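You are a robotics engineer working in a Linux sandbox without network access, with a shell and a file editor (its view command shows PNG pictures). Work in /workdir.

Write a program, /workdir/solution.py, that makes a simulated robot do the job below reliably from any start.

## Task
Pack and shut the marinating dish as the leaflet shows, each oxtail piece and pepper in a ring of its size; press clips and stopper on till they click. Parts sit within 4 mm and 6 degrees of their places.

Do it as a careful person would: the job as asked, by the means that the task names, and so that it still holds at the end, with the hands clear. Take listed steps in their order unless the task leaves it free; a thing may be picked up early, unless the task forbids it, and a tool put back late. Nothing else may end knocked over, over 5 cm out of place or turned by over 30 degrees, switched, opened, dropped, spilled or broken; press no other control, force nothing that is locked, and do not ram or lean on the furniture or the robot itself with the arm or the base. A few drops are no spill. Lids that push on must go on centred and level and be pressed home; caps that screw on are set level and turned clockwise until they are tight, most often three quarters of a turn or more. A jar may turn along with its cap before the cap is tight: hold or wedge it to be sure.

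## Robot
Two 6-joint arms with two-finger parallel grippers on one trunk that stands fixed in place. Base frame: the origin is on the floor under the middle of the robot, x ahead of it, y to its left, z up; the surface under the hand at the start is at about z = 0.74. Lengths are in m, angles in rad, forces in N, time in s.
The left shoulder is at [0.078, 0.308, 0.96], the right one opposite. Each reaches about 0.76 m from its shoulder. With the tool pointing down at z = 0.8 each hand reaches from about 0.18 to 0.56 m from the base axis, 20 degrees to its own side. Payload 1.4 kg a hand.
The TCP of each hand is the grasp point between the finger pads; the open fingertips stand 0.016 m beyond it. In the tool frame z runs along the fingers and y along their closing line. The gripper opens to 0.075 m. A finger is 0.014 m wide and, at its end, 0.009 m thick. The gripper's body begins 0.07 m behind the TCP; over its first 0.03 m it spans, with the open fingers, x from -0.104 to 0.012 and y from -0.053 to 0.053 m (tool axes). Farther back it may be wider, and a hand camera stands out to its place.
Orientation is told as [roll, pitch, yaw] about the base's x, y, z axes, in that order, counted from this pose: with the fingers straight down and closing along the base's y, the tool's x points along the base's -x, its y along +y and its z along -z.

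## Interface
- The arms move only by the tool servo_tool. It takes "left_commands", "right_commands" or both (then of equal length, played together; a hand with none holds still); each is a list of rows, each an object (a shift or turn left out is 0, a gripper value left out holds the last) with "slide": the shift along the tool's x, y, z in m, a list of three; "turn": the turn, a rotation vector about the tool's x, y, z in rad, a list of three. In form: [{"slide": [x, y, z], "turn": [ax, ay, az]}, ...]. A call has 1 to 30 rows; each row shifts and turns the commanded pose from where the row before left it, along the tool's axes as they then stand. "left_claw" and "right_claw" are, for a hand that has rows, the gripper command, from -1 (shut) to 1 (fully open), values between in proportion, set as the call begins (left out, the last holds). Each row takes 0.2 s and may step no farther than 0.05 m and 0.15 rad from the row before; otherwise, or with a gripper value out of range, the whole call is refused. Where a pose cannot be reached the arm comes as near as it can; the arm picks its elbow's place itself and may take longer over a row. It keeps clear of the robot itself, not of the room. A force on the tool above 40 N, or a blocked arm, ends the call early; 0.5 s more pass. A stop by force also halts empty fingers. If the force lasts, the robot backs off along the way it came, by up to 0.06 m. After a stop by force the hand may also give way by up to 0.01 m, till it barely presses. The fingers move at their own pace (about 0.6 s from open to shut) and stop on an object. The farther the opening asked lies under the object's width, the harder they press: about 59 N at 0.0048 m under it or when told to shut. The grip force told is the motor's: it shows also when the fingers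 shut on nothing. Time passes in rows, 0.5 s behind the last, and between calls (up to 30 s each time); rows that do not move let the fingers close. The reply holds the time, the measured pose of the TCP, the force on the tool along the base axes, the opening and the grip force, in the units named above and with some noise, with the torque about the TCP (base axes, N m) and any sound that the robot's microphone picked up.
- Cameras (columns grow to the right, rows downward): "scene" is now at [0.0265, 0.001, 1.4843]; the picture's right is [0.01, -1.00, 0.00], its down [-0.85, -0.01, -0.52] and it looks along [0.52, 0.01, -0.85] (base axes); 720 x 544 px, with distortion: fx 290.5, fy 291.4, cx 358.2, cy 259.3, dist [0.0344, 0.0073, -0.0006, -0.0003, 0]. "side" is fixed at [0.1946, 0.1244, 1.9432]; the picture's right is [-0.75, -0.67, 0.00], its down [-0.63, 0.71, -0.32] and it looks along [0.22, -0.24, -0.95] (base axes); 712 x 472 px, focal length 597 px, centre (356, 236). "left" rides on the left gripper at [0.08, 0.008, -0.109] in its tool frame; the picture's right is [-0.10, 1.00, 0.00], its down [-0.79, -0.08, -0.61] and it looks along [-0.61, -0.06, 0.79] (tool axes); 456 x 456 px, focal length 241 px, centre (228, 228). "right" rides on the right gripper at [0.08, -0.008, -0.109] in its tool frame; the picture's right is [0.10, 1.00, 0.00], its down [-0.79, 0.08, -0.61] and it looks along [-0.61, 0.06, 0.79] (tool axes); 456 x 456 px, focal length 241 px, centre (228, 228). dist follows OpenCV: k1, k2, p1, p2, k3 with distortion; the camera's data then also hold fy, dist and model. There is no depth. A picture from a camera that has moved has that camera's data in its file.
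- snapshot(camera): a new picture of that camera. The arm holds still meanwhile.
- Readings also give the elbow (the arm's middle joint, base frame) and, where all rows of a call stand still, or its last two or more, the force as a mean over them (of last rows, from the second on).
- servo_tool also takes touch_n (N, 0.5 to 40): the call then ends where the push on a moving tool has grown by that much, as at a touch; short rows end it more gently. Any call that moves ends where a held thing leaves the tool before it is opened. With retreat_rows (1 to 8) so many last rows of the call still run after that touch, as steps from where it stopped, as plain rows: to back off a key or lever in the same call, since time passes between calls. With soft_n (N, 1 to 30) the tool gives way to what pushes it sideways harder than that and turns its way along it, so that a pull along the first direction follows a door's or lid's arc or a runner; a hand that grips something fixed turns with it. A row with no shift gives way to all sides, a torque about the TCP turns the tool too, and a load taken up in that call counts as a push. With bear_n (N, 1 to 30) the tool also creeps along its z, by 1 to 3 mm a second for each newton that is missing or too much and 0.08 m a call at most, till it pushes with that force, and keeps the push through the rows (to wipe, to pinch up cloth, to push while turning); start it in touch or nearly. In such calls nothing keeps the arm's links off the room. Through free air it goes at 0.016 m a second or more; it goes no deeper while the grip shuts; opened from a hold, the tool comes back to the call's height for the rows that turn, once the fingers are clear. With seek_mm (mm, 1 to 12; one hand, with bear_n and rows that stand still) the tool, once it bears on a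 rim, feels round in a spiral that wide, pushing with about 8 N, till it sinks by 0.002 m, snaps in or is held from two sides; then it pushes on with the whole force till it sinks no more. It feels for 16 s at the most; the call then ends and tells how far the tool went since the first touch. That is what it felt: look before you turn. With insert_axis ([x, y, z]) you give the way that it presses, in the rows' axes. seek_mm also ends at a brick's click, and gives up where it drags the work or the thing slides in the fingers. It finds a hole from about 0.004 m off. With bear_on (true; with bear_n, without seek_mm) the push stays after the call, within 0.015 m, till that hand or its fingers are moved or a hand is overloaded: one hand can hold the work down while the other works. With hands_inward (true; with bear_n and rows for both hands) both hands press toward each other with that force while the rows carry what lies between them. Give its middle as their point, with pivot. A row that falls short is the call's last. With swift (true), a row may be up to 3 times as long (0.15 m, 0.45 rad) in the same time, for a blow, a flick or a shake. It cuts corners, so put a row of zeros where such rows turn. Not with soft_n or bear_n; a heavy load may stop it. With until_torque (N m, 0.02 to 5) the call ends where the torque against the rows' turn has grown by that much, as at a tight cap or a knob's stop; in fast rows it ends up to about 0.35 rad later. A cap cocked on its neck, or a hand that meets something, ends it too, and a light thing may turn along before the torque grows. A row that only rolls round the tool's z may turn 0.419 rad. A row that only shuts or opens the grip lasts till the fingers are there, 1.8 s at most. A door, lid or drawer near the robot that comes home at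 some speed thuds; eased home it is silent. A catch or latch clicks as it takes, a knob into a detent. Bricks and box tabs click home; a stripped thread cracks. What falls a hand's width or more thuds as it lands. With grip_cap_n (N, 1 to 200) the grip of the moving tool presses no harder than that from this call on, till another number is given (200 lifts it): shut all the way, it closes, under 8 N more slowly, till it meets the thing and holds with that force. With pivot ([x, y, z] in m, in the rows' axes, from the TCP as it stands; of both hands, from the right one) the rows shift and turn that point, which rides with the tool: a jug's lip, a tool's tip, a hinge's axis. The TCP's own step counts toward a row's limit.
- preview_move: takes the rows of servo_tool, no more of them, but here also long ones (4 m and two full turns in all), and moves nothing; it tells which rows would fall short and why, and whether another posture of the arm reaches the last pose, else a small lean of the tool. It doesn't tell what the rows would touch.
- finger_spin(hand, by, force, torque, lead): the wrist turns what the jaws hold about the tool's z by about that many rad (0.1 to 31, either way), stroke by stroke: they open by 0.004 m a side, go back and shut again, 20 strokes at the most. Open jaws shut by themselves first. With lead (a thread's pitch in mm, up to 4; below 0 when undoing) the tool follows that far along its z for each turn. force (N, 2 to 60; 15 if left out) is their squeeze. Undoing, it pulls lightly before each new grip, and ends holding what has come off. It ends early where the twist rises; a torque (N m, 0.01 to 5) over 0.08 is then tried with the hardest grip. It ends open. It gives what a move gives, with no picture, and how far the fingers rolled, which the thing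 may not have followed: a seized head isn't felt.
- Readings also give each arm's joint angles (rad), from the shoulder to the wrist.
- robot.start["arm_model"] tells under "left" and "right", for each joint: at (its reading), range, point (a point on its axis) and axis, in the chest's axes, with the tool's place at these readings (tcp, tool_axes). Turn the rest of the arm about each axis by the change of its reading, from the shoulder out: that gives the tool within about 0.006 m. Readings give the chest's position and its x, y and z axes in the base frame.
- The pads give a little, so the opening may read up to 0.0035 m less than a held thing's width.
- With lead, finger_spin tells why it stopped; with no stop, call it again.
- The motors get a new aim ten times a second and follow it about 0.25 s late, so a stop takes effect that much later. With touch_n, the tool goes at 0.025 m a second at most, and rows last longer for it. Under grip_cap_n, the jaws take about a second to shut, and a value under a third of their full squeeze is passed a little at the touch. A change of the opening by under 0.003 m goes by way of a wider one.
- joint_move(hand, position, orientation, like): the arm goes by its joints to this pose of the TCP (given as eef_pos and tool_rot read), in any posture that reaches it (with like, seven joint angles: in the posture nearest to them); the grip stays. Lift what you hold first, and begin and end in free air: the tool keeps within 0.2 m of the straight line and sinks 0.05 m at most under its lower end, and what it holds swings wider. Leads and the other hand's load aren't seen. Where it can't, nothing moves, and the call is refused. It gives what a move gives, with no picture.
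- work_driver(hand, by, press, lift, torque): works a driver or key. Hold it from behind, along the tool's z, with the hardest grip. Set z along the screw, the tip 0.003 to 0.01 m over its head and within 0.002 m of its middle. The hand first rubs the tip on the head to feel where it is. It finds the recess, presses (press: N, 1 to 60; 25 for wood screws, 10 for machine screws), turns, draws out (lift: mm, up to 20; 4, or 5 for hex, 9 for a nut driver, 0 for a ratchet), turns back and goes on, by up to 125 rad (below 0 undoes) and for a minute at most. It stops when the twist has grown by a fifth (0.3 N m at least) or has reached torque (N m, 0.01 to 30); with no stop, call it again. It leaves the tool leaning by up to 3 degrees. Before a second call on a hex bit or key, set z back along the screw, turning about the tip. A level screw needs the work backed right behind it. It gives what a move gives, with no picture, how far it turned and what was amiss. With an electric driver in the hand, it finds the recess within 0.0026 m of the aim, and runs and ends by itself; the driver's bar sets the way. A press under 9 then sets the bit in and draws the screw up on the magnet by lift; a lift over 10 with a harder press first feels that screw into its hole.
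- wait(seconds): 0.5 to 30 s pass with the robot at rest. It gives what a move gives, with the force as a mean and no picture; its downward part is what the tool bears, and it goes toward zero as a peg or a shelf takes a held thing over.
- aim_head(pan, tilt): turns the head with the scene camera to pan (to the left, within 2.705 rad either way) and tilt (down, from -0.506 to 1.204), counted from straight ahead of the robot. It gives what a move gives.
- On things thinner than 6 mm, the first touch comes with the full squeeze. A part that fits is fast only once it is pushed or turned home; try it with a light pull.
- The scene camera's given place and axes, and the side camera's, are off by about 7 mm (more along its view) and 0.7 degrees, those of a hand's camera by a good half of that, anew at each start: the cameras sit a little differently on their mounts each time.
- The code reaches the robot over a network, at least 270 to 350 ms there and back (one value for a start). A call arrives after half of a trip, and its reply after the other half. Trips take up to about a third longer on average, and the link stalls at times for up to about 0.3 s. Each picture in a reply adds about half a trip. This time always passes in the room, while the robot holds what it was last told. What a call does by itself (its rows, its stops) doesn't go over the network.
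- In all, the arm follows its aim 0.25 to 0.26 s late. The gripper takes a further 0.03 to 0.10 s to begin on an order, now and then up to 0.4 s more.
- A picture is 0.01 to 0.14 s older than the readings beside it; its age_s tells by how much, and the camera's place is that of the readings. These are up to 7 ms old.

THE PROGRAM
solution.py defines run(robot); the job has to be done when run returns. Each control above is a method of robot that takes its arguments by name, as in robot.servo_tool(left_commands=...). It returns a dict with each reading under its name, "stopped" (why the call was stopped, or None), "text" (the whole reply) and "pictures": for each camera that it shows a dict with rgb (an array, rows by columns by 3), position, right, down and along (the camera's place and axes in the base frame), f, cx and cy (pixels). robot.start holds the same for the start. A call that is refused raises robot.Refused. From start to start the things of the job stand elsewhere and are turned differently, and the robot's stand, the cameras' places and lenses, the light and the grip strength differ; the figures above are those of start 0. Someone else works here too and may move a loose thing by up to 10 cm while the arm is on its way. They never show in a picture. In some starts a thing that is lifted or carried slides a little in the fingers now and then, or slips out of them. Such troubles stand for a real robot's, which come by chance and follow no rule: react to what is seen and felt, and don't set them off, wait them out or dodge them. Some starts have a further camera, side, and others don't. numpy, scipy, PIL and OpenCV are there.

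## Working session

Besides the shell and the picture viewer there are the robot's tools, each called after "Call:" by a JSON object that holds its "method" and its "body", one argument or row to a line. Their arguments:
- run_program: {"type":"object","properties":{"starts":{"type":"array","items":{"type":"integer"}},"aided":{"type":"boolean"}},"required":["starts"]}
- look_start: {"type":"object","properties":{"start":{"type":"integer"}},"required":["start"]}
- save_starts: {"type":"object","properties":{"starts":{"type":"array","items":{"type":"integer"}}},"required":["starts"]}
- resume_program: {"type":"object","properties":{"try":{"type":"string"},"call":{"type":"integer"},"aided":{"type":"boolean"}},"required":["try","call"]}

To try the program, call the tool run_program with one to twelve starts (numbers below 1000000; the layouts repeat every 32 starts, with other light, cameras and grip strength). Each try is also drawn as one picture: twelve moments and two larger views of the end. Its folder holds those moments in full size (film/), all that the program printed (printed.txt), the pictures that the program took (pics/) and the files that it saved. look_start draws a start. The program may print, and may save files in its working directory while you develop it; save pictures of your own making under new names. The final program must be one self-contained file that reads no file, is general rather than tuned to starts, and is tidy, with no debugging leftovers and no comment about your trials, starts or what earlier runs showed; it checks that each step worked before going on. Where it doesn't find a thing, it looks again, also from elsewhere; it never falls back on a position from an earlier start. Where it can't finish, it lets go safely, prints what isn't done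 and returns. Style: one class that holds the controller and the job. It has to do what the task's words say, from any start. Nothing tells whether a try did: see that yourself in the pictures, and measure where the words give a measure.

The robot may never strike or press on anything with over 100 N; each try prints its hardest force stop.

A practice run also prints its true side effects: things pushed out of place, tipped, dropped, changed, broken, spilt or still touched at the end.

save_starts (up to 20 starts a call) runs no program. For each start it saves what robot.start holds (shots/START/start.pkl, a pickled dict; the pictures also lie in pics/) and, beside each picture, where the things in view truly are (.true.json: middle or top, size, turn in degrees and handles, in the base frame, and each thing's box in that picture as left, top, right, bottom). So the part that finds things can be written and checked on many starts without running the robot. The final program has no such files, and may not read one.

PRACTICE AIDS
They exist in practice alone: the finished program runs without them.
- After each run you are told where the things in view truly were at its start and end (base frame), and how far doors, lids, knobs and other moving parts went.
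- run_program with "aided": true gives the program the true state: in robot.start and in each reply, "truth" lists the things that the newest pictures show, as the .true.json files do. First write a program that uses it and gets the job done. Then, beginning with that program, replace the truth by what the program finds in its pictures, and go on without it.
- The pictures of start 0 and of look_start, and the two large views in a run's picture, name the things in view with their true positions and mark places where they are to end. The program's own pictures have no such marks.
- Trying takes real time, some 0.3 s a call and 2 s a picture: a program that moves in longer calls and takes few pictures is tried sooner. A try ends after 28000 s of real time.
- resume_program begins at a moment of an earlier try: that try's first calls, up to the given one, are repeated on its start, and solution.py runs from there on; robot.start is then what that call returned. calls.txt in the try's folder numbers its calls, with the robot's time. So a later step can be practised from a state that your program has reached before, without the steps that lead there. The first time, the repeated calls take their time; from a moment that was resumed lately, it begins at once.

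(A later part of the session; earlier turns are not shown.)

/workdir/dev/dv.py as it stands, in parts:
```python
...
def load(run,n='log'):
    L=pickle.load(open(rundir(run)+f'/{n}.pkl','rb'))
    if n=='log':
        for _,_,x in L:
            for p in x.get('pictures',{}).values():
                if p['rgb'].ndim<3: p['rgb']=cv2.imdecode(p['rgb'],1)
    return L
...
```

View /workdir/dev/img/m.png

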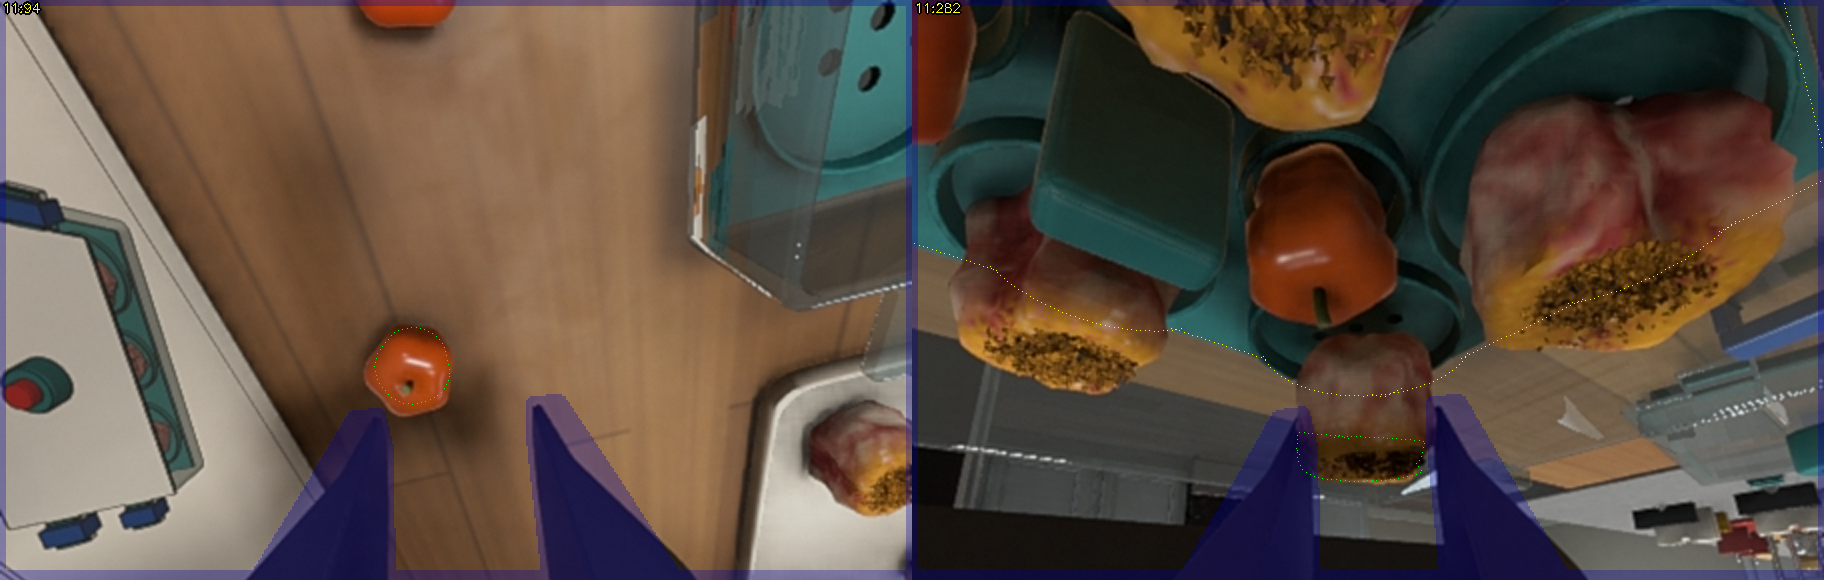

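```bash
cd /workdir/dev; python - <<'EOF'
from dv import *
L=load('023_start11')
for k in (93,94,95):
    n,kw,x=L[k];print(k,n,len(kw.get('left_commands',[])),x['time_s'],x['left_eef_pos'],x['left_tool_rot'],x['left_joint angles'],x['left_contact_force'],{c:p.get('age_s') for c,p in x.get('pictures',{}).items()})
print(L[93][2]['text'][:900]);print(L[94][2]['text'][:600])
print([t for t in L[94][2]['truth'] if 'pepper' in t['name']])
print(L[94][1]['camera_pose'],L[94][1]['tool'])
EOF
sed -n '/^92 /,/^102 /p' ../runs/023_start11/notes.txt | cut -c1-200
```

```text
93 servo_tool 28 253.7 [0.5449, 0.027, 0.8319] [-0.089, 0.038, 1.4] [0.433, 1.229, 0.0, 0.501, 1.316, 1.557, 1.836] [-8.4, 3.8, 0.2] {}
92 244s survey 17 dish[13.3 10.0 -0.0 1.5] lid[17.7 6.8 0.0 1.0] pepp[11.0 12.8 0.0 71.0] pepp[12.7 11.3 0.0 -77.0] larg[7.0 13.2 0.0 169.7] larg[3.9 8.5 -0.0 -11.7] larg[5.9 7.7 -0.0 -6.8] larg[3.8 1
92 244s calibrated right [0.5 0.0 0.4 -3.2 -0.3 -0.5] [4.4 5.8 5.9 -0.6 -0.0 0.0] [0.7 -0.9 -4.6 0.2 0.5 0.1]
92 244s PLAN pepper [550.0 46.8 740.0] left seat [367.2 -55.3 753.7] cost 2.6 w31 face 255 tilt 0 spin 60   cpu 0.3
94 254s    locate pepper NONE sup 0.26 c0.43 seen 0.98 h0 moved [-22.1 1.1 0.1 0.0 0.0 -0.0] err[33.1 14.0 0.1 71.0]
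94 254s SETBACK the pepper is not where it was seen
99 266s survey 17 dish[13.3 10.0 -0.0 1.5] lid[17.7 6.8 0.0 1.0] pepp[12.7 11.3 0.0 -77.0] pepp[11.0 12.9 0.0 71.5] larg[7.0 13.2 0.0 169.7] larg[3.9 8.5 -0.0 -11.7] larg[5.9 7.7 -0.0 -6.8] larg[3.8 1
99 266s PLAN pepper [550.0 46.9 740.0] left seat [367.8 -127.3 753.9] cost 3.7 w31 face 150 tilt 16 spin 60   cpu 0.3
101 276s    locate pepper  sup 0.85 c0.77 seen 0.98 h0 moved [-2.5 -0.7 0.1 -0.0 0.0 -0.0] err[13.4 13.9 0.1 71.5]
104 282s   lower [36.0 13.0 0.0] at [0.7 -0.9 2.1] F[0.7 -1.2 0.2] lag[-1.2 0.9 -2.9]
105 285s  take True gap 27.8
108 291s    hold sup 0.77 c0.67 seen 0.56 h0 gap 27.8 moved [-2.9 2.5 1.1 -0.0 -0.0 0.0] err[14.2 6.8 -0.3 74.0]
108 291s    locate rack  sup 0.82 c0.65 seen 0.63 h31 moved [-0.8 0.6 1.7 0.0 0.7 -0.1] err[11.8 8.9 2.6 1.4]
108 291s   aim: tool off [-23.2 4.0 -66.5 0.2 0.0 0.0] world [5.0 -1.0 70.4] TRUE[-2.6 -2.7 74.0 -72.0] tilt 1 EST[-4.7 -1.2 72.9]
110 296s   lower [52.0 15.0] at [0.5 -1.6 21.0] F[0.2 -0.5 -0.8] lag[-1.9 -1.0 -1.6]
111 296s    hold sup 0.69 c0.61 seen 0.57 h0 gap 27.8 moved [-0.2 0.5 -0.3 -0.0 -0.0 0.0] err[13.8 5.7 -0.2 74.7]
111 296s    locate rack  sup 0.77 c0.61 seen 0.59 h28 moved [-0.1 0.7 2.3 0.0 0.6 -0.1] err[11.1 8.8 3.1 1.3]
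111 296s   aim: tool off [-8.4 0.1 -18.7 0.2 0.0 0.0] world [1.3 -2.2 20.3] TRUE[0.8 -0.7 24.0 -73.0] tilt 1 EST[-2.2 1.2 22.9]
113 301s   lower [11.0 -3.0] at [0.4 -1.8 2.2] F[0.1 -0.2 0.0] lag[-1.6 0.7 -4.3]
116 305s    locate rack  sup 0.78 c0.58 seen 0.69 h33 moved [-0.9 0.6 2.4 -0.1 0.7 -0.1] err[10.5 8.0 3.2 1.2]
116 305s    locate pepper  sup 0.75 c0.69 seen 0.98 h0 moved [0.9 -0.7 -0.1 -0.0 0.0 -0.0] err[11.2 8.2 3.5 73.8]
116 305s   sits pepper True [0.9 -0.7 -0.1 -0.0 0.0 0.7]
116 305s  CONFIRM pepper True TRUE[0.8 -0.7 0.0 -72.0] tilt 0 EST[0.9 -0.7 -0.1]
116 305s PLAN pepper [519.7 -57.7 740.0] right seat [365.5 -57.0 753.7] cost 1.9 w31 face 120 tilt 0 spin 270   cpu 0.1
120 320s    locate pepper  sup 0.86 c0.88 seen 0.98 h0 moved [0.2 -0.8 0.0 0.0 0.0 -0.0] err[12.7 12.2 0.0 -77.0]
123 326s   lower [36.0 13.0 0.0] at [1.1 -0.5 -0.3] F[3.4 2.4 -0.1] lag[-1.2 1.4 -3.3]
124 329s  take True gap 27.5
128 339s    hold sup 0.64 c0.62 seen 0.52 h0 gap 27.5 moved [-0.9 1.7 -0.4 -0.0 -0.0 0.0] err[13.1 11.4 -1.1 -77.4]
128 339s    locate rack  sup 0.87 c0.67 seen 0.58 h30 moved [1.8 -2.0 -0.1 -0.6 0.3 -0.0] err[12.5 9.8 0.7 1.2]
128 339s   aim: tool off [-0.3 3.8 -70.5 0.0 -0.1 -0.1] world [-2.6 -1.2 70.6] TRUE[-2.6 -1.0 72.0 78.0] tilt 0 EST[-1.8 0.5 70.2]
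130 345s   lower [52.0 15.0] at [0.4 0.8 15.0] F[-0.8 0.3 0.5] lag[-0.2 -1.0 -2.9]
131 345s    hold sup 0.74 c0.67 seen 0.54 h0 gap 27.5 moved [0.1 0.1 -0.8 -0.0 -0.0 -0.0] err[12.3 10.4 -1.8 -77.2]
131 345s    locate rack  sup 0.70 c0.65 seen 0.53 h32 moved [-0.8 0.0 -0.2 0.1 0.2 -0.0] err[12.5 8.9 0.6 1.1]
131 345s   aim: tool off [-1.2 -1.2 -14.1 -0.1 -0.2 -0.1] world [0.6 1.7 14.1] TRUE[1.3 2.0 16.0 78.0] tilt 0 EST[1.8 3.4 13.5]
133 349s   lower [11.0 -3.0] at [-0.7 -0.6 -2.3] F[-1.1 -0.1 2.3] lag[0.7 -1.4 -3.8]
136 353s    locate rack  sup 0.81 c0.66 seen 0.59 h37 moved [-0.5 -0.1 0.1 0.1 0.2 -0.1] err[12.6 8.5 0.9 1.0]
136 353s    locate pepper  sup 0.81 c0.84 seen 0.98 h0 moved [-0.6 1.1 -0.1 0.0 0.0 -0.0] err[12.0 9.6 0.7 -77.2]
136 353s   sits pepper True [-0.6 1.1 -0.1 0.0 0.0 -0.2]
136 353s  CONFIRM pepper True TRUE[-0.6 -0.0 0.0 78.0] tilt 0 EST[-0.6 1.1 -0.1]
136 353s PLAN small oxtail [223.4 22.3 740.0] right seat [411.6 -92.5 753.6] cost 4.3 w43 face 0 tilt 30 spin 270   cpu 0.4
138 357s    locate small oxtail  sup 0.71 c0.64 seen 0.98 h0 moved [-2.2 -0.8 0.1 -0.0 0.0 155.2] err[8.8 9.6 0.1 2.8]
138 357s    locate dish  sup 0.63 c0.54 seen 0.38 h6 moved [2.4 1.9 0.5 0.1 0.3 0.2] err[11.5 11.2 0.5 1.3]
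141 366s   lower [36.0 13.0 0.0] at [0.3 0.8 0.5] F[0.5 0.3 0.6] lag[-0.9 -1.7 -2.6]
142 368s  take True gap 32.2
145 374s    hold sup 0.54 c0.56 seen 0.71 h0 gap 32.2 moved [0.5 0.1 -0.8 0.0 -0.0 2.8] err[16.6 10.7 -0.4 1.7]
145 374s    locate rack  sup 0.84 c0.71 seen 0.49 h23 moved [-2.2 -2.7 0.1 -0.4 0.0 -0.4] err[13.4 8.7 0.9 0.9]
145 374s   aim: tool off [-28.7 2.8 -63.4 0.0 -0.0 -0.0] world [-6.4 2.9 69.3] TRUE[9.0 1.5 71.0 2.5] tilt 2 EST[6.9 -0.7 70.0]
147 380s   lower [52.0 15.0] at [-0.1 -0.3 16.5] F[-0.8 -0.8 0.6] lag[1.3 0.8 -2.3]
148 380s    hold sup 0.63 c0.58 seen 0.69 h0 gap 32.2 moved [-0.9 0.5 0.3 0.0 -0.0 4.5] err[16.3 9.2 0.0 6.1]
148 380s    locate rack  sup 0.77 c0.67 seen 0.46 h20 moved [-0.1 0.9 0.8 -0.4 0.0 0.2] err[12.5 8.5 1.6 1.0]
148 380s   aim: tool off [-9.1 -1.0 -13.2 -0.0 -0.1 -0.0] world [1.4 -1.0 16.0] TRUE[1.4 1.9 18.0 2.5] tilt 2 EST[-2.0 0.8 17.5]
150 384s   lower [11.0 -3.0] at [0.5 0.3 -2.6] F[0.3 -1.2 1.5] lag[0.9 1.6 -1.7]
153 388s    locate rack  sup 0.82 c0.69 seen 0.47 h16 moved [1.2 -0.2 0.2 -0.3 0.0 0.0] err[12.7 9.7 1.0 1.0]
153 388s    locate small oxtail  sup 0.74 c0.64 seen 0.98 h0 moved [3.3 -0.1 -0.0 0.0 -0.0 -3.0] err[11.4 10.5 1.0 3.3]
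153 388s   sits small oxtail False [3.3 0.1 -0.0 0.0 -0.0 0.2]
153 388s  CONFIRM small oxtail False TRUE[2.1 -0.0 0.0 2.5] tilt 0 EST[3.3 0.4 -0.0]
153 388s PLAN small oxtail [408.5 -90.5 753.5] right seat [411.7 -91.2 753.6] cost 4.2 w43 face 195 tilt 23 spin 75   cpu 0.2
155 392s    locate small oxtail  sup 0.78 c0.66 seen 0.98 h0 moved [-1.1 0.4 0.0 0.0 -0.0 -0.5] err[12.4 9.8 0.5 2.8]
158 399s   lower [36.0 13.0 0.0] at [-0.7 -0.6 -1.7] F[-1.4 -1.0 0.6] lag[0.9 -0.4 -1.7]
159 402s  take True gap 33.2
161 403s    hold sup 0.68 c0.60 seen 0.69 h0 gap 33.2 moved [-0.8 0.2 -0.9 0.0 -0.1 -0.9] err[13.2 10.1 -0.1 0.8]
161 403s    locate rack  sup 0.80 c0.75 seen 0.46 h30 moved [-0.9 0.3 0.5 -0.4 -0.0 -0.0] err[12.4 8.8 1.3 0.0]
161 403s   aim: tool off [1.5 -2.7 -11.0 -0.0 -0.0 -0.1] world [-5.5 -2.7 9.6] TRUE[4.7 5.5 11.0 -1.5] tilt 1 EST[4.3 4.1 10.3]
163 408s   lower [11.0 -3.0] at [2.2 0.9 -0.8] F[-0.7 0.3 0.3] lag[0.5 -0.5 -1.3]
166 412s    locate rack  sup 0.82 c0.69 seen 0.49 h18 moved [0.6 0.1 0.3 -0.2 0.0 0.1] err[12.2 9.5 1.1 0.1]
166 412s    locate small oxtail  sup 0.73 c0.65 seen 0.98 h0 moved [-0.0 -1.3 0.0 0.0 0.0 -0.1] err[11.6 10.8 1.0 0.8]
166 412s   sits small oxtail True [-0.1 -1.3 0.0 0.0 0.0 -1.3]
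166 412s  CONFIRM small oxtail True TRUE[-1.0 -0.3 0.0 -1.5] tilt 0 EST[-0.1 -1.3 0.0]
166 412s PLAN small oxtail [373.0 135.6 744.0] left seat [323.3 -91.6 754.1] cost 2.6 w43 face 210 tilt 16 spin 60   cpu 0.1
169 424s    locate small oxtail  sup 0.84 c0.72 seen 0.98 h0 moved [2.0 1.0 -0.0 0.0 -0.0 -30.6] err[8.3 12.4 -0.0 -2.8]
169 424s    locate tray  sup 1.00 c1.00 seen 0.69 h0 moved [-0.3 -1.4 -2.3 0.2 0.3 -0.1] 
169 424s    locate large oxtail  sup 0.60 c0.69 seen 0.99 h0 moved [0.6 -1.1 -0.2 -0.0 -0.0 9.8] err[7.5 10.7 -0.2 1.1]
172 432s   lower [36.0 13.0 0.0] at [-1.4 -0.0 -1.3] F[-0.5 -0.1 0.5] lag[-1.1 -1.7 -0.5]
173 434s  take True gap 37.1
176 440s    hold sup 0.65 c0.55 seen 0.79 h0 gap 37.1 moved [-1.9 -0.3 -0.8 0.0 -0.0 4.7] err[11.7 10.8 2.4 0.4]
176 440s    locate rack  sup 0.86 c0.71 seen 0.78 h19 moved [0.2 1.1 1.7 -0.0 0.5 0.2] err[11.1 9.7 2.6 0.3]
176 440s   aim: tool off [-19.7 0.2 -62.3 -0.1 0.0 -0.1] world [2.6 1.1 65.3] TRUE[-1.3 -1.5 66.0 4.6] tilt 0 EST[-0.6 -2.4 67.3]
178 446s   lower [52.0 15.0] at [-0.9 -1.8 18.9] F[0.4 -0.9 1.3] lag[0.8 -0.4 -2.0]
179 446s    hold sup 0.66 c0.60 seen 0.77 h0 gap 37.1 moved [-1.0 -0.7 -0.7 0.0 -0.0 0.6] err[12.4 10.6 1.8 0.8]
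179 446s    locate rack  sup 0.67 c0.58 seen 0.60 h12 moved [-0.0 -0.0 1.7 0.1 0.4 -0.0] err[11.1 9.7 2.5 0.3]
179 446s   aim: tool off [-5.2 -2.6 -17.3 0.0 0.0 -0.0] world [0.4 -2.3 18.1] TRUE[-1.5 2.8 19.0 4.6] tilt 1 EST[-1.5 1.2 19.7]
181 450s   lower [11.0 -3.0] at [0.3 -1.0 -1.3] F[-0.7 -0.5 1.8] lag[0.7 0.8 -2.4]
184 454s    locate rack  sup 0.81 c0.65 seen 0.77 h14 moved [-0.7 0.7 2.2 0.0 0.5 -0.1] err[10.5 9.0 3.0 0.2]
184 454s    locate small oxtail  sup 0.80 c0.69 seen 0.98 h0 moved [0.3 -0.1 0.1 0.0 0.0 5.3] err[12.3 9.2 3.4 6.9]
184 454s   sits small oxtail True [0.3 -0.2 0.1 0.0 0.0 -7.3]
184 454s  CONFIRM small oxtail True TRUE[1.3 1.5 0.0 3.6] tilt 0 EST[0.3 -0.1 0.1]
184 454s PLAN large oxtail [364.8 288.1 744.0] left seat [327.2 -16.1 753.9] cost 3.0 w48 face 195 tilt -8 spin 45   cpu 2.4
186 462s    locate large oxtail  sup 0.89 c0.79 seen 0.99 h0 moved [-1.4 0.9 -0.1 -0.0 -0.0 -172.4] err[5.5 9.6 -0.1 -2.0]
186 462s    locate tray  sup 1.00 c0.99 seen 0.49 h0 moved [0.0 2.0 -1.7 0.1 -0.1 -0.3] 
186 462s    locate large oxtail  sup 0.77 c0.78 seen 0.99 h0 moved [2.5 -1.7 -0.0 -0.0 -0.0 9.9] err[6.1 10.5 -0.0 -1.8]
189 470s   lower [36.0 13.0 0.0] at [-0.3 -0.6 1.5] F[0.7 0.9 0.3] lag[-0.1 -2.6 -1.9]
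190 472s  take True gap 42.2
193 479s    hold sup 0.67 c0.63 seen 0.66 h0 gap 38.6 moved [7.9 1.1 -1.5 -0.0 0.1 7.7] err[11.3 10.3 3.0 -13.3]
193 479s    locate rack  sup 0.77 c0.72 seen 0.48 h9 moved [1.8 1.3 0.8 0.6 0.1 -0.0] err[9.2 10.8 1.7 0.2]
193 479s   aim: tool off [-0.8 0.2 -66.8 0.0 0.0 0.0] world [9.3 -4.3 66.0] TRUE[8.0 1.2 65.0 21.6] tilt 4 EST[9.8 2.0 67.1]
195 484s   lower [52.0 15.0] at [1.5 -2.5 20.3] F[-1.0 -0.1 -0.2] lag[0.3 -0.2 -0.6]
196 484s    hold sup 0.85 c0.68 seen 0.58 h0 gap 38.6 moved [1.5 -1.1 -1.9 -0.0 0.0 8.4] err[12.9 8.2 0.6 -4.9]
196 484s    locate rack  sup 0.62 c0.50 seen 0.38 h6 moved [-0.2 -0.8 1.2 0.5 0.2 0.0] err[10.0 10.6 2.0 0.2]
196 484s   aim: tool off [-1.4 -3.1 -18.8 0.0 -0.1 -0.0] world [1.9 -4.4 18.6] TRUE[0.5 -2.2 20.0 21.6] tilt 4 EST[4.2 -2.2 19.7]
198 489s   lower [11.0 -3.0] at [0.3 -0.3 -0.1] F[-0.5 0.6 0.2] lag[0.6 0.4 -1.1]
201 493s    locate rack  sup 0.82 c0.62 seen 0.50 h7 moved [-0.2 0.1 0.9 0.3 0.4 -0.1] err[9.9 10.4 1.7 0.0]
201 493s    locate large oxtail  sup 0.79 c0.73 seen 0.99 h0 moved [-3.4 -2.2 0.0 -0.0 -0.0 -0.4] err[9.0 8.7 1.5 -5.1]
201 493s   sits large oxtail False [-3.6 -1.8 0.0 -0.0 -0.0 -7.1]
201 493s  CONFIRM large oxtail False TRUE[-3.0 -1.1 0.0 21.6] tilt 0 EST[-2.6 -3.1 0.0]
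201 493s PLAN large oxtail [322.9 -15.4 754.0] right seat [326.9 -14.6 753.9] cost 3.4 w48 face 345 tilt -8 spin 255   cpu 2.4
204 509s    locate large oxtail  sup 0.78 c0.74 seen 0.99 h0 moved [1.1 0.4 0.2 -0.0 -0.0 -0.1] err[10.1 8.6 1.1 -5.2]
207 516s   lower [36.0 13.0 0.0] at [-0.6 -0.3 -0.0] F[0.5 -0.5 0.8] lag[-0.2 -0.2 -3.1]
208 518s  take True gap 39.3
210 520s    hold sup 0.67 c0.58 seen 0.64 h0 gap 39.3 moved [1.1 -1.0 -1.1 0.0 0.0 -1.1] err[9.2 7.3 0.5 -6.3]
210 520s    locate rack  sup 0.77 c0.62 seen 0.35 h6 moved [-0.9 -0.4 0.9 -0.5 0.6 -0.5] err[11.3 9.5 1.7 -0.4]
210 520s   aim: tool off [3.7 -6.2 -8.0 0.1 -0.0 -0.1] world [-5.8 -3.4 8.5] TRUE[-3.9 -1.0 9.0 -1.9] tilt 1 EST[-5.8 -4.3 8.6]
212 524s   lower [11.0 -3.0] at [0.7 0.8 0.7] F[-0.3 0.5 0.2] lag[0.5 -0.6 -1.6]
215 528s    locate rack  sup 0.84 c0.69 seen 0.51 h12 moved [-0.6 0.3 -0.6 0.4 0.4 0.3] err[11.0 8.9 0.3 -0.2]
215 528s    locate large oxtail  sup 0.79 c0.73 seen 0.99 h0 moved [-0.6 1.6 0.2 -0.0 -0.0 -0.5] err[10.4 7.8 0.2 -6.7]
215 528s   sits large oxtail True [-0.8 1.5 0.2 -0.0 -0.0 6.5]
215 528s  CONFIRM large oxtail True TRUE[0.2 3.2 0.0 -1.9] tilt 0 EST[-0.4 1.6 0.2]
215 528s PLAN large oxtail [295.1 240.5 744.0] left seat [403.3 -16.2 753.4] cost 3.3 w48 face 195 tilt 0 spin 285   cpu 1.4
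218 544s    locate large oxtail  sup 0.75 c0.76 seen 0.99 h0 moved [0.0 -0.9 -0.2 -0.0 -0.0 2.1] err[7.1 11.7 -0.2 -3.9]
218 544s    locate tray  sup 1.00 c0.99 seen 0.72 h0 moved [0.2 -1.3 -2.0 0.1 0.1 0.2] 
218 544s    locate large oxtail  sup 0.83 c0.78 seen 0.90 h0 moved [0.8 -1.1 -0.1 0.0 -0.0 -3.7] err[6.3 11.6 -0.1 -2.6]
221 552s   lower [36.0 13.0 0.0] at [0.3 0.9 0.4] F[0.6 0.7 0.7] lag[-0.2 -0.5 -0.8]
222 554s  take True gap 41.7
225 560s    hold sup 0.71 c0.69 seen 0.67 h0 gap 41.7 moved [-4.1 -0.4 -0.9 0.0 -0.0 9.3] err[11.6 11.4 1.3 -5.6]
225 560s    locate rack  sup 0.67 c0.52 seen 0.55 h14 moved [1.4 -0.9 0.7 -0.3 0.4 0.5] err[11.9 10.3 1.5 0.4]
225 560s   aim: tool off [-3.4 -2.2 -67.4 0.1 -0.0 0.0] world [-3.5 0.4 67.5] TRUE[-4.1 -0.1 67.0 15.2] tilt 0 EST[-4.2 0.7 67.9]
227 566s   lower [52.0 15.0] at [-1.8 -0.8 14.9] F[-3.5 4.1 -1.4] lag[3.4 1.4 0.6]
228 566s    hold sup 0.77 c0.67 seen 0.68 h0 gap 41.7 moved [-0.9 -0.0 -0.8 0.0 -0.0 0.3] err[10.4 11.2 0.1 -5.5]
228 566s    locate rack  sup 0.60 c0.59 seen 0.42 h7 moved [0.0 -0.5 0.9 -0.0 0.2 -0.2] err[12.4 10.3 1.7 0.2]
228 566s   aim: tool off [-3.6 -0.9 -13.7 0.1 -0.0 0.2] world [-3.5 -1.0 13.7] TRUE[-1.2 -0.8 14.0 15.2] tilt 0 EST[-2.9 0.4 13.7]
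230 570s   lower [11.0 -3.0] at [1.3 0.3 -1.3] F[-0.5 0.0 0.7] lag[2.0 -1.7 -0.6]
233 574s    locate rack  sup 0.71 c0.59 seen 0.56 h7 moved [0.2 -0.5 1.2 -0.2 0.2 0.1] err[13.0 10.5 2.0 0.3]
233 574s    locate large oxtail  sup 0.72 c0.68 seen 0.99 h0 moved [1.5 -1.1 0.0 0.0 0.0 0.8] err[11.4 11.4 1.6 -4.6]
233 574s   sits large oxtail True [1.4 -1.3 0.0 0.0 0.0 -6.9]
233 574s  CONFIRM large oxtail True TRUE[2.7 -1.6 0.0 15.2] tilt 0 EST[1.7 -0.8 0.0]
233 574s PLAN large oxtail [293.3 151.6 744.0] right seat [405.4 -166.2 753.7] cost 2.6 w48 face 345 tilt -8 spin 60   cpu 0.7
238 596s    locate large oxtail  sup 0.85 c0.77 seen 0.99 h0 moved [-2.0 1.4 -0.0 0.0 0.0 1.6] err[8.6 10.7 -0.0 -0.9]
238 596s    locate tray  sup 0.93 c0.87 seen 0.41 h0 moved [1.9 -1.8 -0.0 0.2 -0.0 -0.0] 
241 603s   lower [36.0 13.0 0.0] at [0.4 -1.3 -1.6] F[-1.7 -1.5 0.4] lag[-0.4 0.6 -1.9]
242 606s  take True gap 38.8
245 612s    hold sup 0.75 c0.69 seen 0.66 h0 gap 38.8 moved [1.2 -0.1 -0.3 0.0 0.0 -5.8] err[13.6 10.6 -1.1 -6.8]
245 612s    locate rack  sup 0.76 c0.63 seen 0.45 h9 moved [-2.4 -1.2 -1.0 -0.1 1.0 -0.3] err[14.2 8.2 -0.2 -0.0]
245 612s   aim: tool off [2.9 1.7 -67.0 -0.0 -0.1 -0.1] world [-4.7 4.1 66.8] TRUE[4.5 -2.1 69.0 1.4] tilt 1 EST[6.5 -3.6 67.2]
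247 618s   lower [52.0 15.0] at [-0.6 -0.7 13.6] F[-0.1 -0.4 0.7] lag[3.0 -0.7 0.7]
248 618s    hold sup 0.79 c0.68 seen 0.65 h0 gap 38.8 moved [0.2 -0.2 0.1 0.0 0.0 -1.0] err[12.9 11.0 -0.2 -7.9]
248 618s    locate rack  sup 0.64 c0.54 seen 0.38 h1 moved [-0.3 0.5 -1.3 -0.8 0.8 0.0] err[13.7 7.9 -0.5 0.0]
248 618s   aim: tool off [1.9 0.5 -13.5 -0.0 -0.2 -0.0] world [-0.1 -0.1 13.6] TRUE[-2.2 -0.1 15.0 1.4] tilt 1 EST[0.1 -2.4 14.1]
250 622s   lower [11.0 -3.0] at [1.0 0.5 -1.5] F[0.0 0.3 -0.7] lag[2.6 0.5 -1.1]
253 626s    locate rack  sup 0.72 c0.57 seen 0.48 h2 moved [1.3 0.2 -0.9 -0.4 0.8 0.2] err[13.5 9.2 -0.1 0.2]
253 626s    locate large oxtail  sup 0.82 c0.76 seen 0.99 h0 moved [-2.3 -3.3 0.1 0.0 -0.0 2.8] err[14.5 10.9 1.1 -4.9]
253 626s   sits large oxtail False [-2.5 -3.1 0.1 0.0 -0.0 -2.1]
253 626s  CONFIRM large oxtail False TRUE[-2.6 -1.4 0.0 1.4] tilt 0 EST[-2.6 -3.0 0.1]
253 626s PLAN large oxtail [409.5 -166.2 753.8] right seat [405.8 -167.6 753.7] cost 5.0 w48 face 345 tilt -8 spin 60   cpu 0.7
255 630s    locate large oxtail  sup 0.86 c0.78 seen 0.99 h0 moved [0.4 0.2 0.1 -0.0 -0.0 2.5] err[14.1 10.9 0.8 -2.4]
258 638s   lower [36.0 13.0 0.0] at [-0.7 0.3 0.2] F[0.9 0.0 0.2] lag[-0.3 -0.5 -2.9]
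259 640s  take True gap 38.8
261 642s    hold sup 0.74 c0.66 seen 0.67 h0 gap 38.8 moved [0.4 -0.2 -0.8 0.0 0.0 -8.0] err[13.7 10.3 1.1 -9.3]
261 642s    locate rack  sup 0.64 c0.61 seen 0.37 h0 moved [-1.5 3.2 -2.9 0.6 0.7 0.0] err[9.3 7.6 -2.0 0.2]
261 642s   aim: tool off [2.5 -1.2 -12.3 -0.1 -0.2 -0.1] world [1.5 0.3 12.6] TRUE[0.9 0.5 10.0 -0.5] tilt 1 EST[-1.5 -3.5 10.4]
263 646s   lower [11.0 -3.0] at [1.5 0.9 1.8] F[-0.6 0.0 1.7] lag[0.8 0.9 -2.1]
266 649s    locate rack  sup 0.74 c0.62 seen 0.53 h2 moved [1.6 -3.4 -0.4 -0.7 0.6 -0.1] err[12.7 9.2 0.4 0.2]
266 649s    locate large oxtail  sup 0.83 c0.77 seen 0.99 h0 moved [-0.5 -1.3 0.0 0.0 -0.0 7.9] err[14.1 10.2 1.6 -0.5]
266 649s   sits large oxtail True [-0.6 -1.3 0.0 0.0 -0.0 0.3]
266 649s  CONFIRM large oxtail True TRUE[0.0 -0.0 0.0 -1.5] tilt 0 EST[-0.7 -1.2 0.0]
269 660s survey 17 dish[13.5 9.5 -0.0 1.3] lid[17.7 6.8 0.0 1.0] larg[7.0 13.2 0.0 169.7] clip[14.9 8.4 0.0 -2.0] clip[16.2 9.5 0.0 -0.9] clip[18.2 9.7 0.0 -3.7] clip[13.4 9.7 0.0 -2.1] stop[16.0 10.5
269 660s PLAN large oxtail [380.0 418.2 740.0] left seat [330.0 -167.9 754.2] cost 8.6 w48 face 0 tilt 36 spin 135   cpu 3.8
271 668s    locate large oxtail  sup 0.59 c0.48 seen 0.99 h0 moved [-0.4 1.4 -0.1 0.1 -0.0 -178.2] err[4.7 14.1 -0.1 -3.7]
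274 675s   lower [36.0 13.0 0.0] at [-0.6 0.3 0.5] F[0.1 0.3 0.3] lag[-1.3 -0.6 -1.1]
275 678s  take True gap 39.3
279 689s    hold sup 0.57 c0.51 seen 0.76 h0 gap 39.3 moved [0.1 1.7 0.9 0.0 0.1 3.4] err[11.8 8.5 6.3 -2.1]
279 689s    locate rack  sup 0.67 c0.57 seen 0.33 h7 moved [-1.6 0.4 4.9 -0.8 -0.4 -0.0] err[12.3 7.7 5.7 0.2]
279 689s   aim: tool off [-31.5 -4.0 -55.7 0.1 -0.1 -0.0] world [2.2 7.5 63.6] TRUE[6.6 1.4 62.0 6.4] tilt 1 EST[6.5 2.7 67.2]
281 694s   lower [52.0 15.0] at [-0.3 -0.7 13.7] F[-1.0 1.0 -0.8] lag[-0.7 -2.6 2.9]
282 694s    hold sup 0.72 c0.64 seen 0.73 h0 gap 39.3 moved [1.1 -0.3 -1.4 0.0 -0.0 1.7] err[12.8 9.4 5.2 -0.7]
282 694s    locate rack NONE sup 0.33 c0.29 seen 0.33 h0 moved [-4.8 1.5 1.5 0.0 0.5 0.0] err[10.8 2.9 2.3 0.2]
282 694s SETBACK the rack is not where it was seen
287 712s   lower [15.0 -2.0] at [-0.8 0.7 -0.5] F[-1.5 -0.6 1.9] lag[0.5 -0.0 -0.2]
291 720s survey 17 dish[13.1 8.0 -0.0 1.3] lid[17.7 6.8 0.0 1.0] larg[7.7 12.1 0.0 -0.7] clip[14.9 8.4 0.0 -2.0] clip[16.2 9.5 0.0 -0.9] clip[18.2 9.7 0.0 -3.7] clip[13.4 9.7 0.0 -2.1] stop[16.0 10.5 
292 720s survey 17 dish[13.1 8.0 -0.0 1.3] lid[17.7 6.8 0.0 1.0] larg[7.7 12.1 0.0 -0.7] clip[14.9 8.4 0.0 -2.0] clip[16.2 9.5 0.0 -0.9] clip[18.2 9.7 0.0 -3.7] clip[13.4 9.7 0.0 -2.1] stop[16.0 10.5 
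292 720s PLAN large oxtail [377.7 419.1 740.0] left seat [329.6 -169.4 754.2] cost 11.1 w48 face 180 tilt 36 spin 315   cpu 3.5
294 730s    locate large oxtail  sup 0.54 c0.47 seen 0.99 h0 moved [-1.1 -4.8 0.3 0.0 0.0 2.6] err[3.1 13.7 0.3 1.9]
297 737s   lower [36.0 13.0 0.0] at [-0.2 -0.3 -1.3] F[0.7 0.7 1.8] lag[-2.2 -0.3 -0.7]
298 740s  take True gap 40.8
302 751s    hold sup 0.60 c0.49 seen 0.74 h0 gap 40.8 moved [0.4 2.2 0.8 0.0 0.1 2.9] err[12.6 10.2 6.5 -0.6]
302 751s    locate rack NONE sup 0.43 c0.27 seen 0.35 h7 moved [-3.3 0.3 0.2 -0.7 0.6 -1.6] err[12.0 4.3 1.0 -1.4]
302 751s SETBACK the rack is not where it was seen
307 767s   lower [15.0 -2.0] at [1.5 1.9 0.8] F[-0.7 -0.5 3.0] lag[-0.8 0.0 -1.7]
311 775s survey 17 dish[13.1 8.0 -0.0 1.3] lid[17.7 6.8 0.0 1.0] larg[6.1 10.7 0.0 -1.1] clip[14.9 8.4 0.0 -2.0] clip[16.2 9.5 0.0 -0.9] clip[18.2 9.7 0.0 -3.7] clip[13.4 9.7 0.0 -2.1] stop[16.0 10.5 
312 775s survey 17 dish[13.1 8.0 -0.0 1.3] lid[17.7 6.8 0.0 1.0] larg[6.1 10.7 0.0 -1.1] clip[14.9 8.4 0.0 -2.0] clip[16.2 9.5 0.0 -0.9] clip[18.2 9.7 0.0 -3.7] clip[13.4 9.7 0.0 -2.1] stop[16.0 10.5 
312 775s PLAN large oxtail [373.1 420.7 740.0] left seat [329.6 -169.4 754.2] cost 13.5 w48 face 180 tilt 42 spin 315   cpu 3.5
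314 785s    locate large oxtail  sup 0.51 c0.45 seen 0.99 h0 moved [-2.2 -2.2 0.2 0.0 0.1 9.7] err[4.0 13.1 0.2 8.6]
317 792s   lower [36.0 13.0 0.0] at [-0.4 0.6 0.1] F[0.0 -0.4 0.0] lag[-2.2 -0.5 -1.0]
318 795s  take True gap 40.3
322 806s    hold sup 0.50 c0.42 seen 0.78 h0 gap 40.3 moved [0.1 2.2 0.7 0.0 0.0 -1.5] err[12.3 9.6 6.2 0.3]
322 806s    locate rack  sup 0.52 c0.33 seen 0.30 h0 moved [-4.1 9.9 0.0 -0.2 1.0 1.3] err[2.4 3.5 0.9 1.5]
322 806s   aim: tool off [-33.0 1.8 -60.1 0.1 -0.0 -0.1] world [12.0 9.9 66.8] TRUE[4.8 -1.5 63.0 -0.7] tilt 1 EST[14.6 -4.0 68.1]
324 811s   lower [52.0 15.0] at [-2.6 -1.3 17.4] F[2.4 -0.2 -1.1] lag[-0.7 -3.1 3.9]
325 811s    hold sup 0.81 c0.71 seen 0.75 h0 gap 40.0 moved [0.6 -0.3 -0.9 0.0 0.0 4.1] err[12.8 9.5 5.5 4.3]
325 811s    locate rack NONE sup 0.21 c0.19 seen 0.21 h0 moved [-4.3 -5.9 -1.2 0.0 -0.5 -1.5] err[8.4 -0.7 -0.4 -0.1]
325 811s SETBACK the rack is not where it was seen
330 828s   lower [15.0 -2.0] at [-1.1 1.2 -0.3] F[1.2 -1.7 2.9] lag[-0.9 0.2 -1.6]
334 836s survey 17 dish[3.2 3.8 -0.0 2.5] lid[17.7 6.8 0.0 1.0] larg[8.0 11.1 0.0 4.6] clip[14.9 8.4 0.0 -2.0] clip[16.2 9.5 0.0 -0.9] clip[18.2 9.7 0.0 -3.7] clip[13.4 9.7 0.0 -2.1] stop[16.0 10.5 0.
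335 836s survey 17 dish[3.2 3.8 -0.0 2.5] lid[17.7 6.8 0.0 1.0] larg[8.0 11.1 0.0 4.6] clip[14.9 8.4 0.0 -2.0] clip[16.2 9.5 0.0 -0.9] clip[18.2 9.7 0.0 -3.7] clip[13.4 9.7 0.0 -2.1] stop[16.0 10.5 0.
335 836s PLAN large oxtail [371.0 423.1 740.0] left seat [321.5 -174.4 754.2] cost 15.7 w48 face 165 tilt 36 spin 330   cpu 4.0
337 847s    locate large oxtail  sup 0.59 c0.48 seen 0.99 h0 moved [-2.3 -4.5 0.2 0.0 0.0 -0.8] err[3.3 13.0 0.2 3.8]
340 854s   lower [36.0 13.0 0.0] at [-0.7 0.9 0.7] F[0.4 -0.1 1.4] lag[-2.2 -2.3 -1.9]
341 857s  take True gap 39.2
345 868s    hold sup 0.60 c0.52 seen 0.74 h0 gap 39.2 moved [0.1 2.0 1.0 0.0 0.1 -2.9] err[11.5 9.3 6.3 -1.6]
345 868s    locate rack  sup 0.66 c0.57 seen 0.31 h7 moved [4.4 -8.9 3.6 -0.6 -0.2 -1.2] err[11.3 8.1 4.4 0.2]
345 868s   aim: tool off [-43.3 -2.3 -52.2 0.2 -0.0 -0.0] world [-5.0 -1.2 67.7] TRUE[-5.1 2.8 65.0 0.8] tilt 1 EST[-4.3 3.8 70.1]
347 874s   lower [52.0 15.0] at [-0.4 1.0 14.2] F[-1.1 0.6 0.0] lag[-1.6 -2.8 -1.7]
348 874s    hold sup 0.69 c0.66 seen 0.72 h0 gap 39.2 moved [1.3 0.2 -1.4 0.0 -0.0 1.1] err[11.7 10.5 4.5 -0.5]
348 874s    locate rack NONE sup 0.33 c0.30 seen 0.30 h0 moved [-6.0 -3.1 0.8 0.4 0.8 -2.4] err[14.4 2.1 1.6 -2.1]
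348 874s SETBACK the rack is not where it was seen
353 890s   lower [15.0 -2.0] at [0.3 1.3 -0.3] F[0.9 -0.4 2.7] lag[-2.2 -0.2 -2.3]
357 898s survey 17 dish[12.1 8.4 -0.0 1.3] lid[17.7 6.8 0.0 1.0] larg[7.3 10.0 0.0 -1.2] clip[14.9 8.4 0.0 -2.0] clip[16.2 9.5 0.0 -0.9] clip[18.2 9.7 0.0 -3.7] clip[13.4 9.7 0.0 -2.1] stop[16.0 10.5 
358 898s survey 17 dish[12.1 8.4 -0.0 1.3] lid[17.7 6.8 0.0 1.0] larg[7.3 10.0 0.0 -1.2] clip[14.9 8.4 0.0 -2.0] clip[16.2 9.5 0.0 -0.9] clip[18.2 9.7 0.0 -3.7] clip[13.4 9.7 0.0 -2.1] stop[16.0 10.5 
358 898s PLAN large oxtail [366.3 425.0 740.0] left seat [328.6 -169.0 754.2] cost 18.2 w48 face 165 tilt 42 spin 330   cpu 3.5
360 908s    locate large oxtail  sup 0.59 c0.47 seen 0.99 h0 moved [-3.1 -4.4 0.2 0.0 0.0 4.8] err[2.7 12.7 0.2 3.6]
363 916s   lower [36.0 13.0 0.0] at [-1.9 0.4 -0.2] F[-0.1 1.3 -0.1] lag[-2.0 -0.0 -2.0]
364 918s  take True gap 38.6
368 929s    hold sup 0.53 c0.35 seen 0.71 h0 gap 38.6 moved [-1.2 -0.3 1.7 0.0 0.0 -4.3] err[13.9 7.5 6.2 -1.5]
368 929s    locate rack  sup 0.71 c0.65 seen 0.30 h7 moved [0.8 -0.7 3.7 0.0 -0.0 0.3] err[12.0 8.9 4.5 0.5]
368 929s   aim: tool off [-42.4 1.4 -53.6 0.1 0.0 -0.1] world [3.8 2.1 68.2] TRUE[4.0 -1.4 67.0 -1.8] tilt 1 EST[3.2 -2.6 72.0]
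370 935s   lower [52.0 15.0] at [-1.4 0.6 15.2] F[-0.2 0.3 -0.7] lag[-3.0 -3.3 2.2]
371 935s    hold sup 0.75 c0.62 seen 0.72 h0 gap 38.6 moved [1.9 0.9 -1.8 0.0 -0.0 7.1] err[14.6 9.8 5.3 5.6]
371 935s    locate rack NONE sup 0.22 c0.11 seen 0.23 h0 moved [1.3 1.7 1.0 0.1 0.9 1.0] err[10.4 10.2 1.8 1.5]
371 935s SETBACK the rack is not where it was seen
376 951s   lower [15.0 -2.0] at [-0.3 1.6 -0.1] F[-0.3 0.8 3.3] lag[-1.2 0.1 -2.6]
380 959s survey 17 dish[12.8 9.2 -0.0 1.6] lid[17.7 6.8 0.0 1.0] larg[5.7 9.7 0.0 5.6] clip[14.9 8.4 0.0 -2.0] clip[16.2 9.5 0.0 -0.9] clip[18.2 9.7 0.0 -3.7] clip[13.4 9.7 0.0 -2.1] stop[16.0 10.5 0.
381 959s survey 17 dish[12.8 9.2 -0.0 1.6] lid[17.7 6.8 0.0 1.0] larg[5.7 9.7 0.0 5.6] clip[14.9 8.4 0.0 -2.0] clip[16.2 9.5 0.0 -0.9] clip[18.2 9.7 0.0 -3.7] clip[13.4 9.7 0.0 -2.1] stop[16.0 10.5 0.
381 959s PLAN large oxtail [361.7 427.7 740.0] left seat [329.8 -168.4 754.2] cost 20.5 w48 face 165 tilt 36 spin 330   cpu 3.4
383 969s    locate large oxtail  sup 0.62 c0.49 seen 0.99 h0 moved [-3.5 -1.7 0.2 0.0 0.0 -2.1] err[3.4 12.9 0.2 3.5]
386 976s   lower [36.0 13.0 0.0] at [-0.7 0.7 0.1] F[-0.3 -0.2 0.9] lag[-2.9 -1.0 -2.8]
387 979s  take True gap 39.5
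391 990s    hold sup 0.56 c0.46 seen 0.72 h0 gap 39.5 moved [0.3 2.6 1.0 0.0 0.1 -3.6] err[11.3 9.0 6.6 -1.5]
391 990s    locate rack  sup 0.60 c0.49 seen 0.36 h7 moved [-1.4 1.0 3.8 -0.8 -0.4 -0.0] err[11.1 7.4 4.7 0.5]
391 990s   aim: tool off [-32.9 0.9 -63.3 0.1 -0.1 -0.1] world [7.4 7.5 70.5] TRUE[8.5 -4.1 68.0 -0.9] tilt 1 EST[9.4 -2.5 73.4]
393 996s   lower [52.0 15.0] at [-1.6 -0.3 13.8] F[0.6 0.5 -1.1] lag[-4.4 -4.1 2.2]
394 996s    hold sup 0.73 c0.63 seen 0.73 h0 gap 39.5 moved [1.1 -0.6 -1.2 0.0 0.0 -0.1] err[12.2 9.6 5.5 -1.5]
394 996s    locate rack NONE sup 0.30 c0.26 seen 0.33 h0 moved [-3.9 -1.2 1.8 0.4 0.6 -2.6] err[12.4 3.6 2.6 -2.1]
394 996s SETBACK the rack is not where it was seen
399 1012s   lower [15.0 -2.0] at [0.7 -0.6 -0.4] F[-0.5 -0.2 2.1] lag[-1.9 -0.1 -1.7]
402 1020s ENDTraceback (most recent call last):
  File "<stdin>", line 4, in <module>
KeyError: 'time_s'
```

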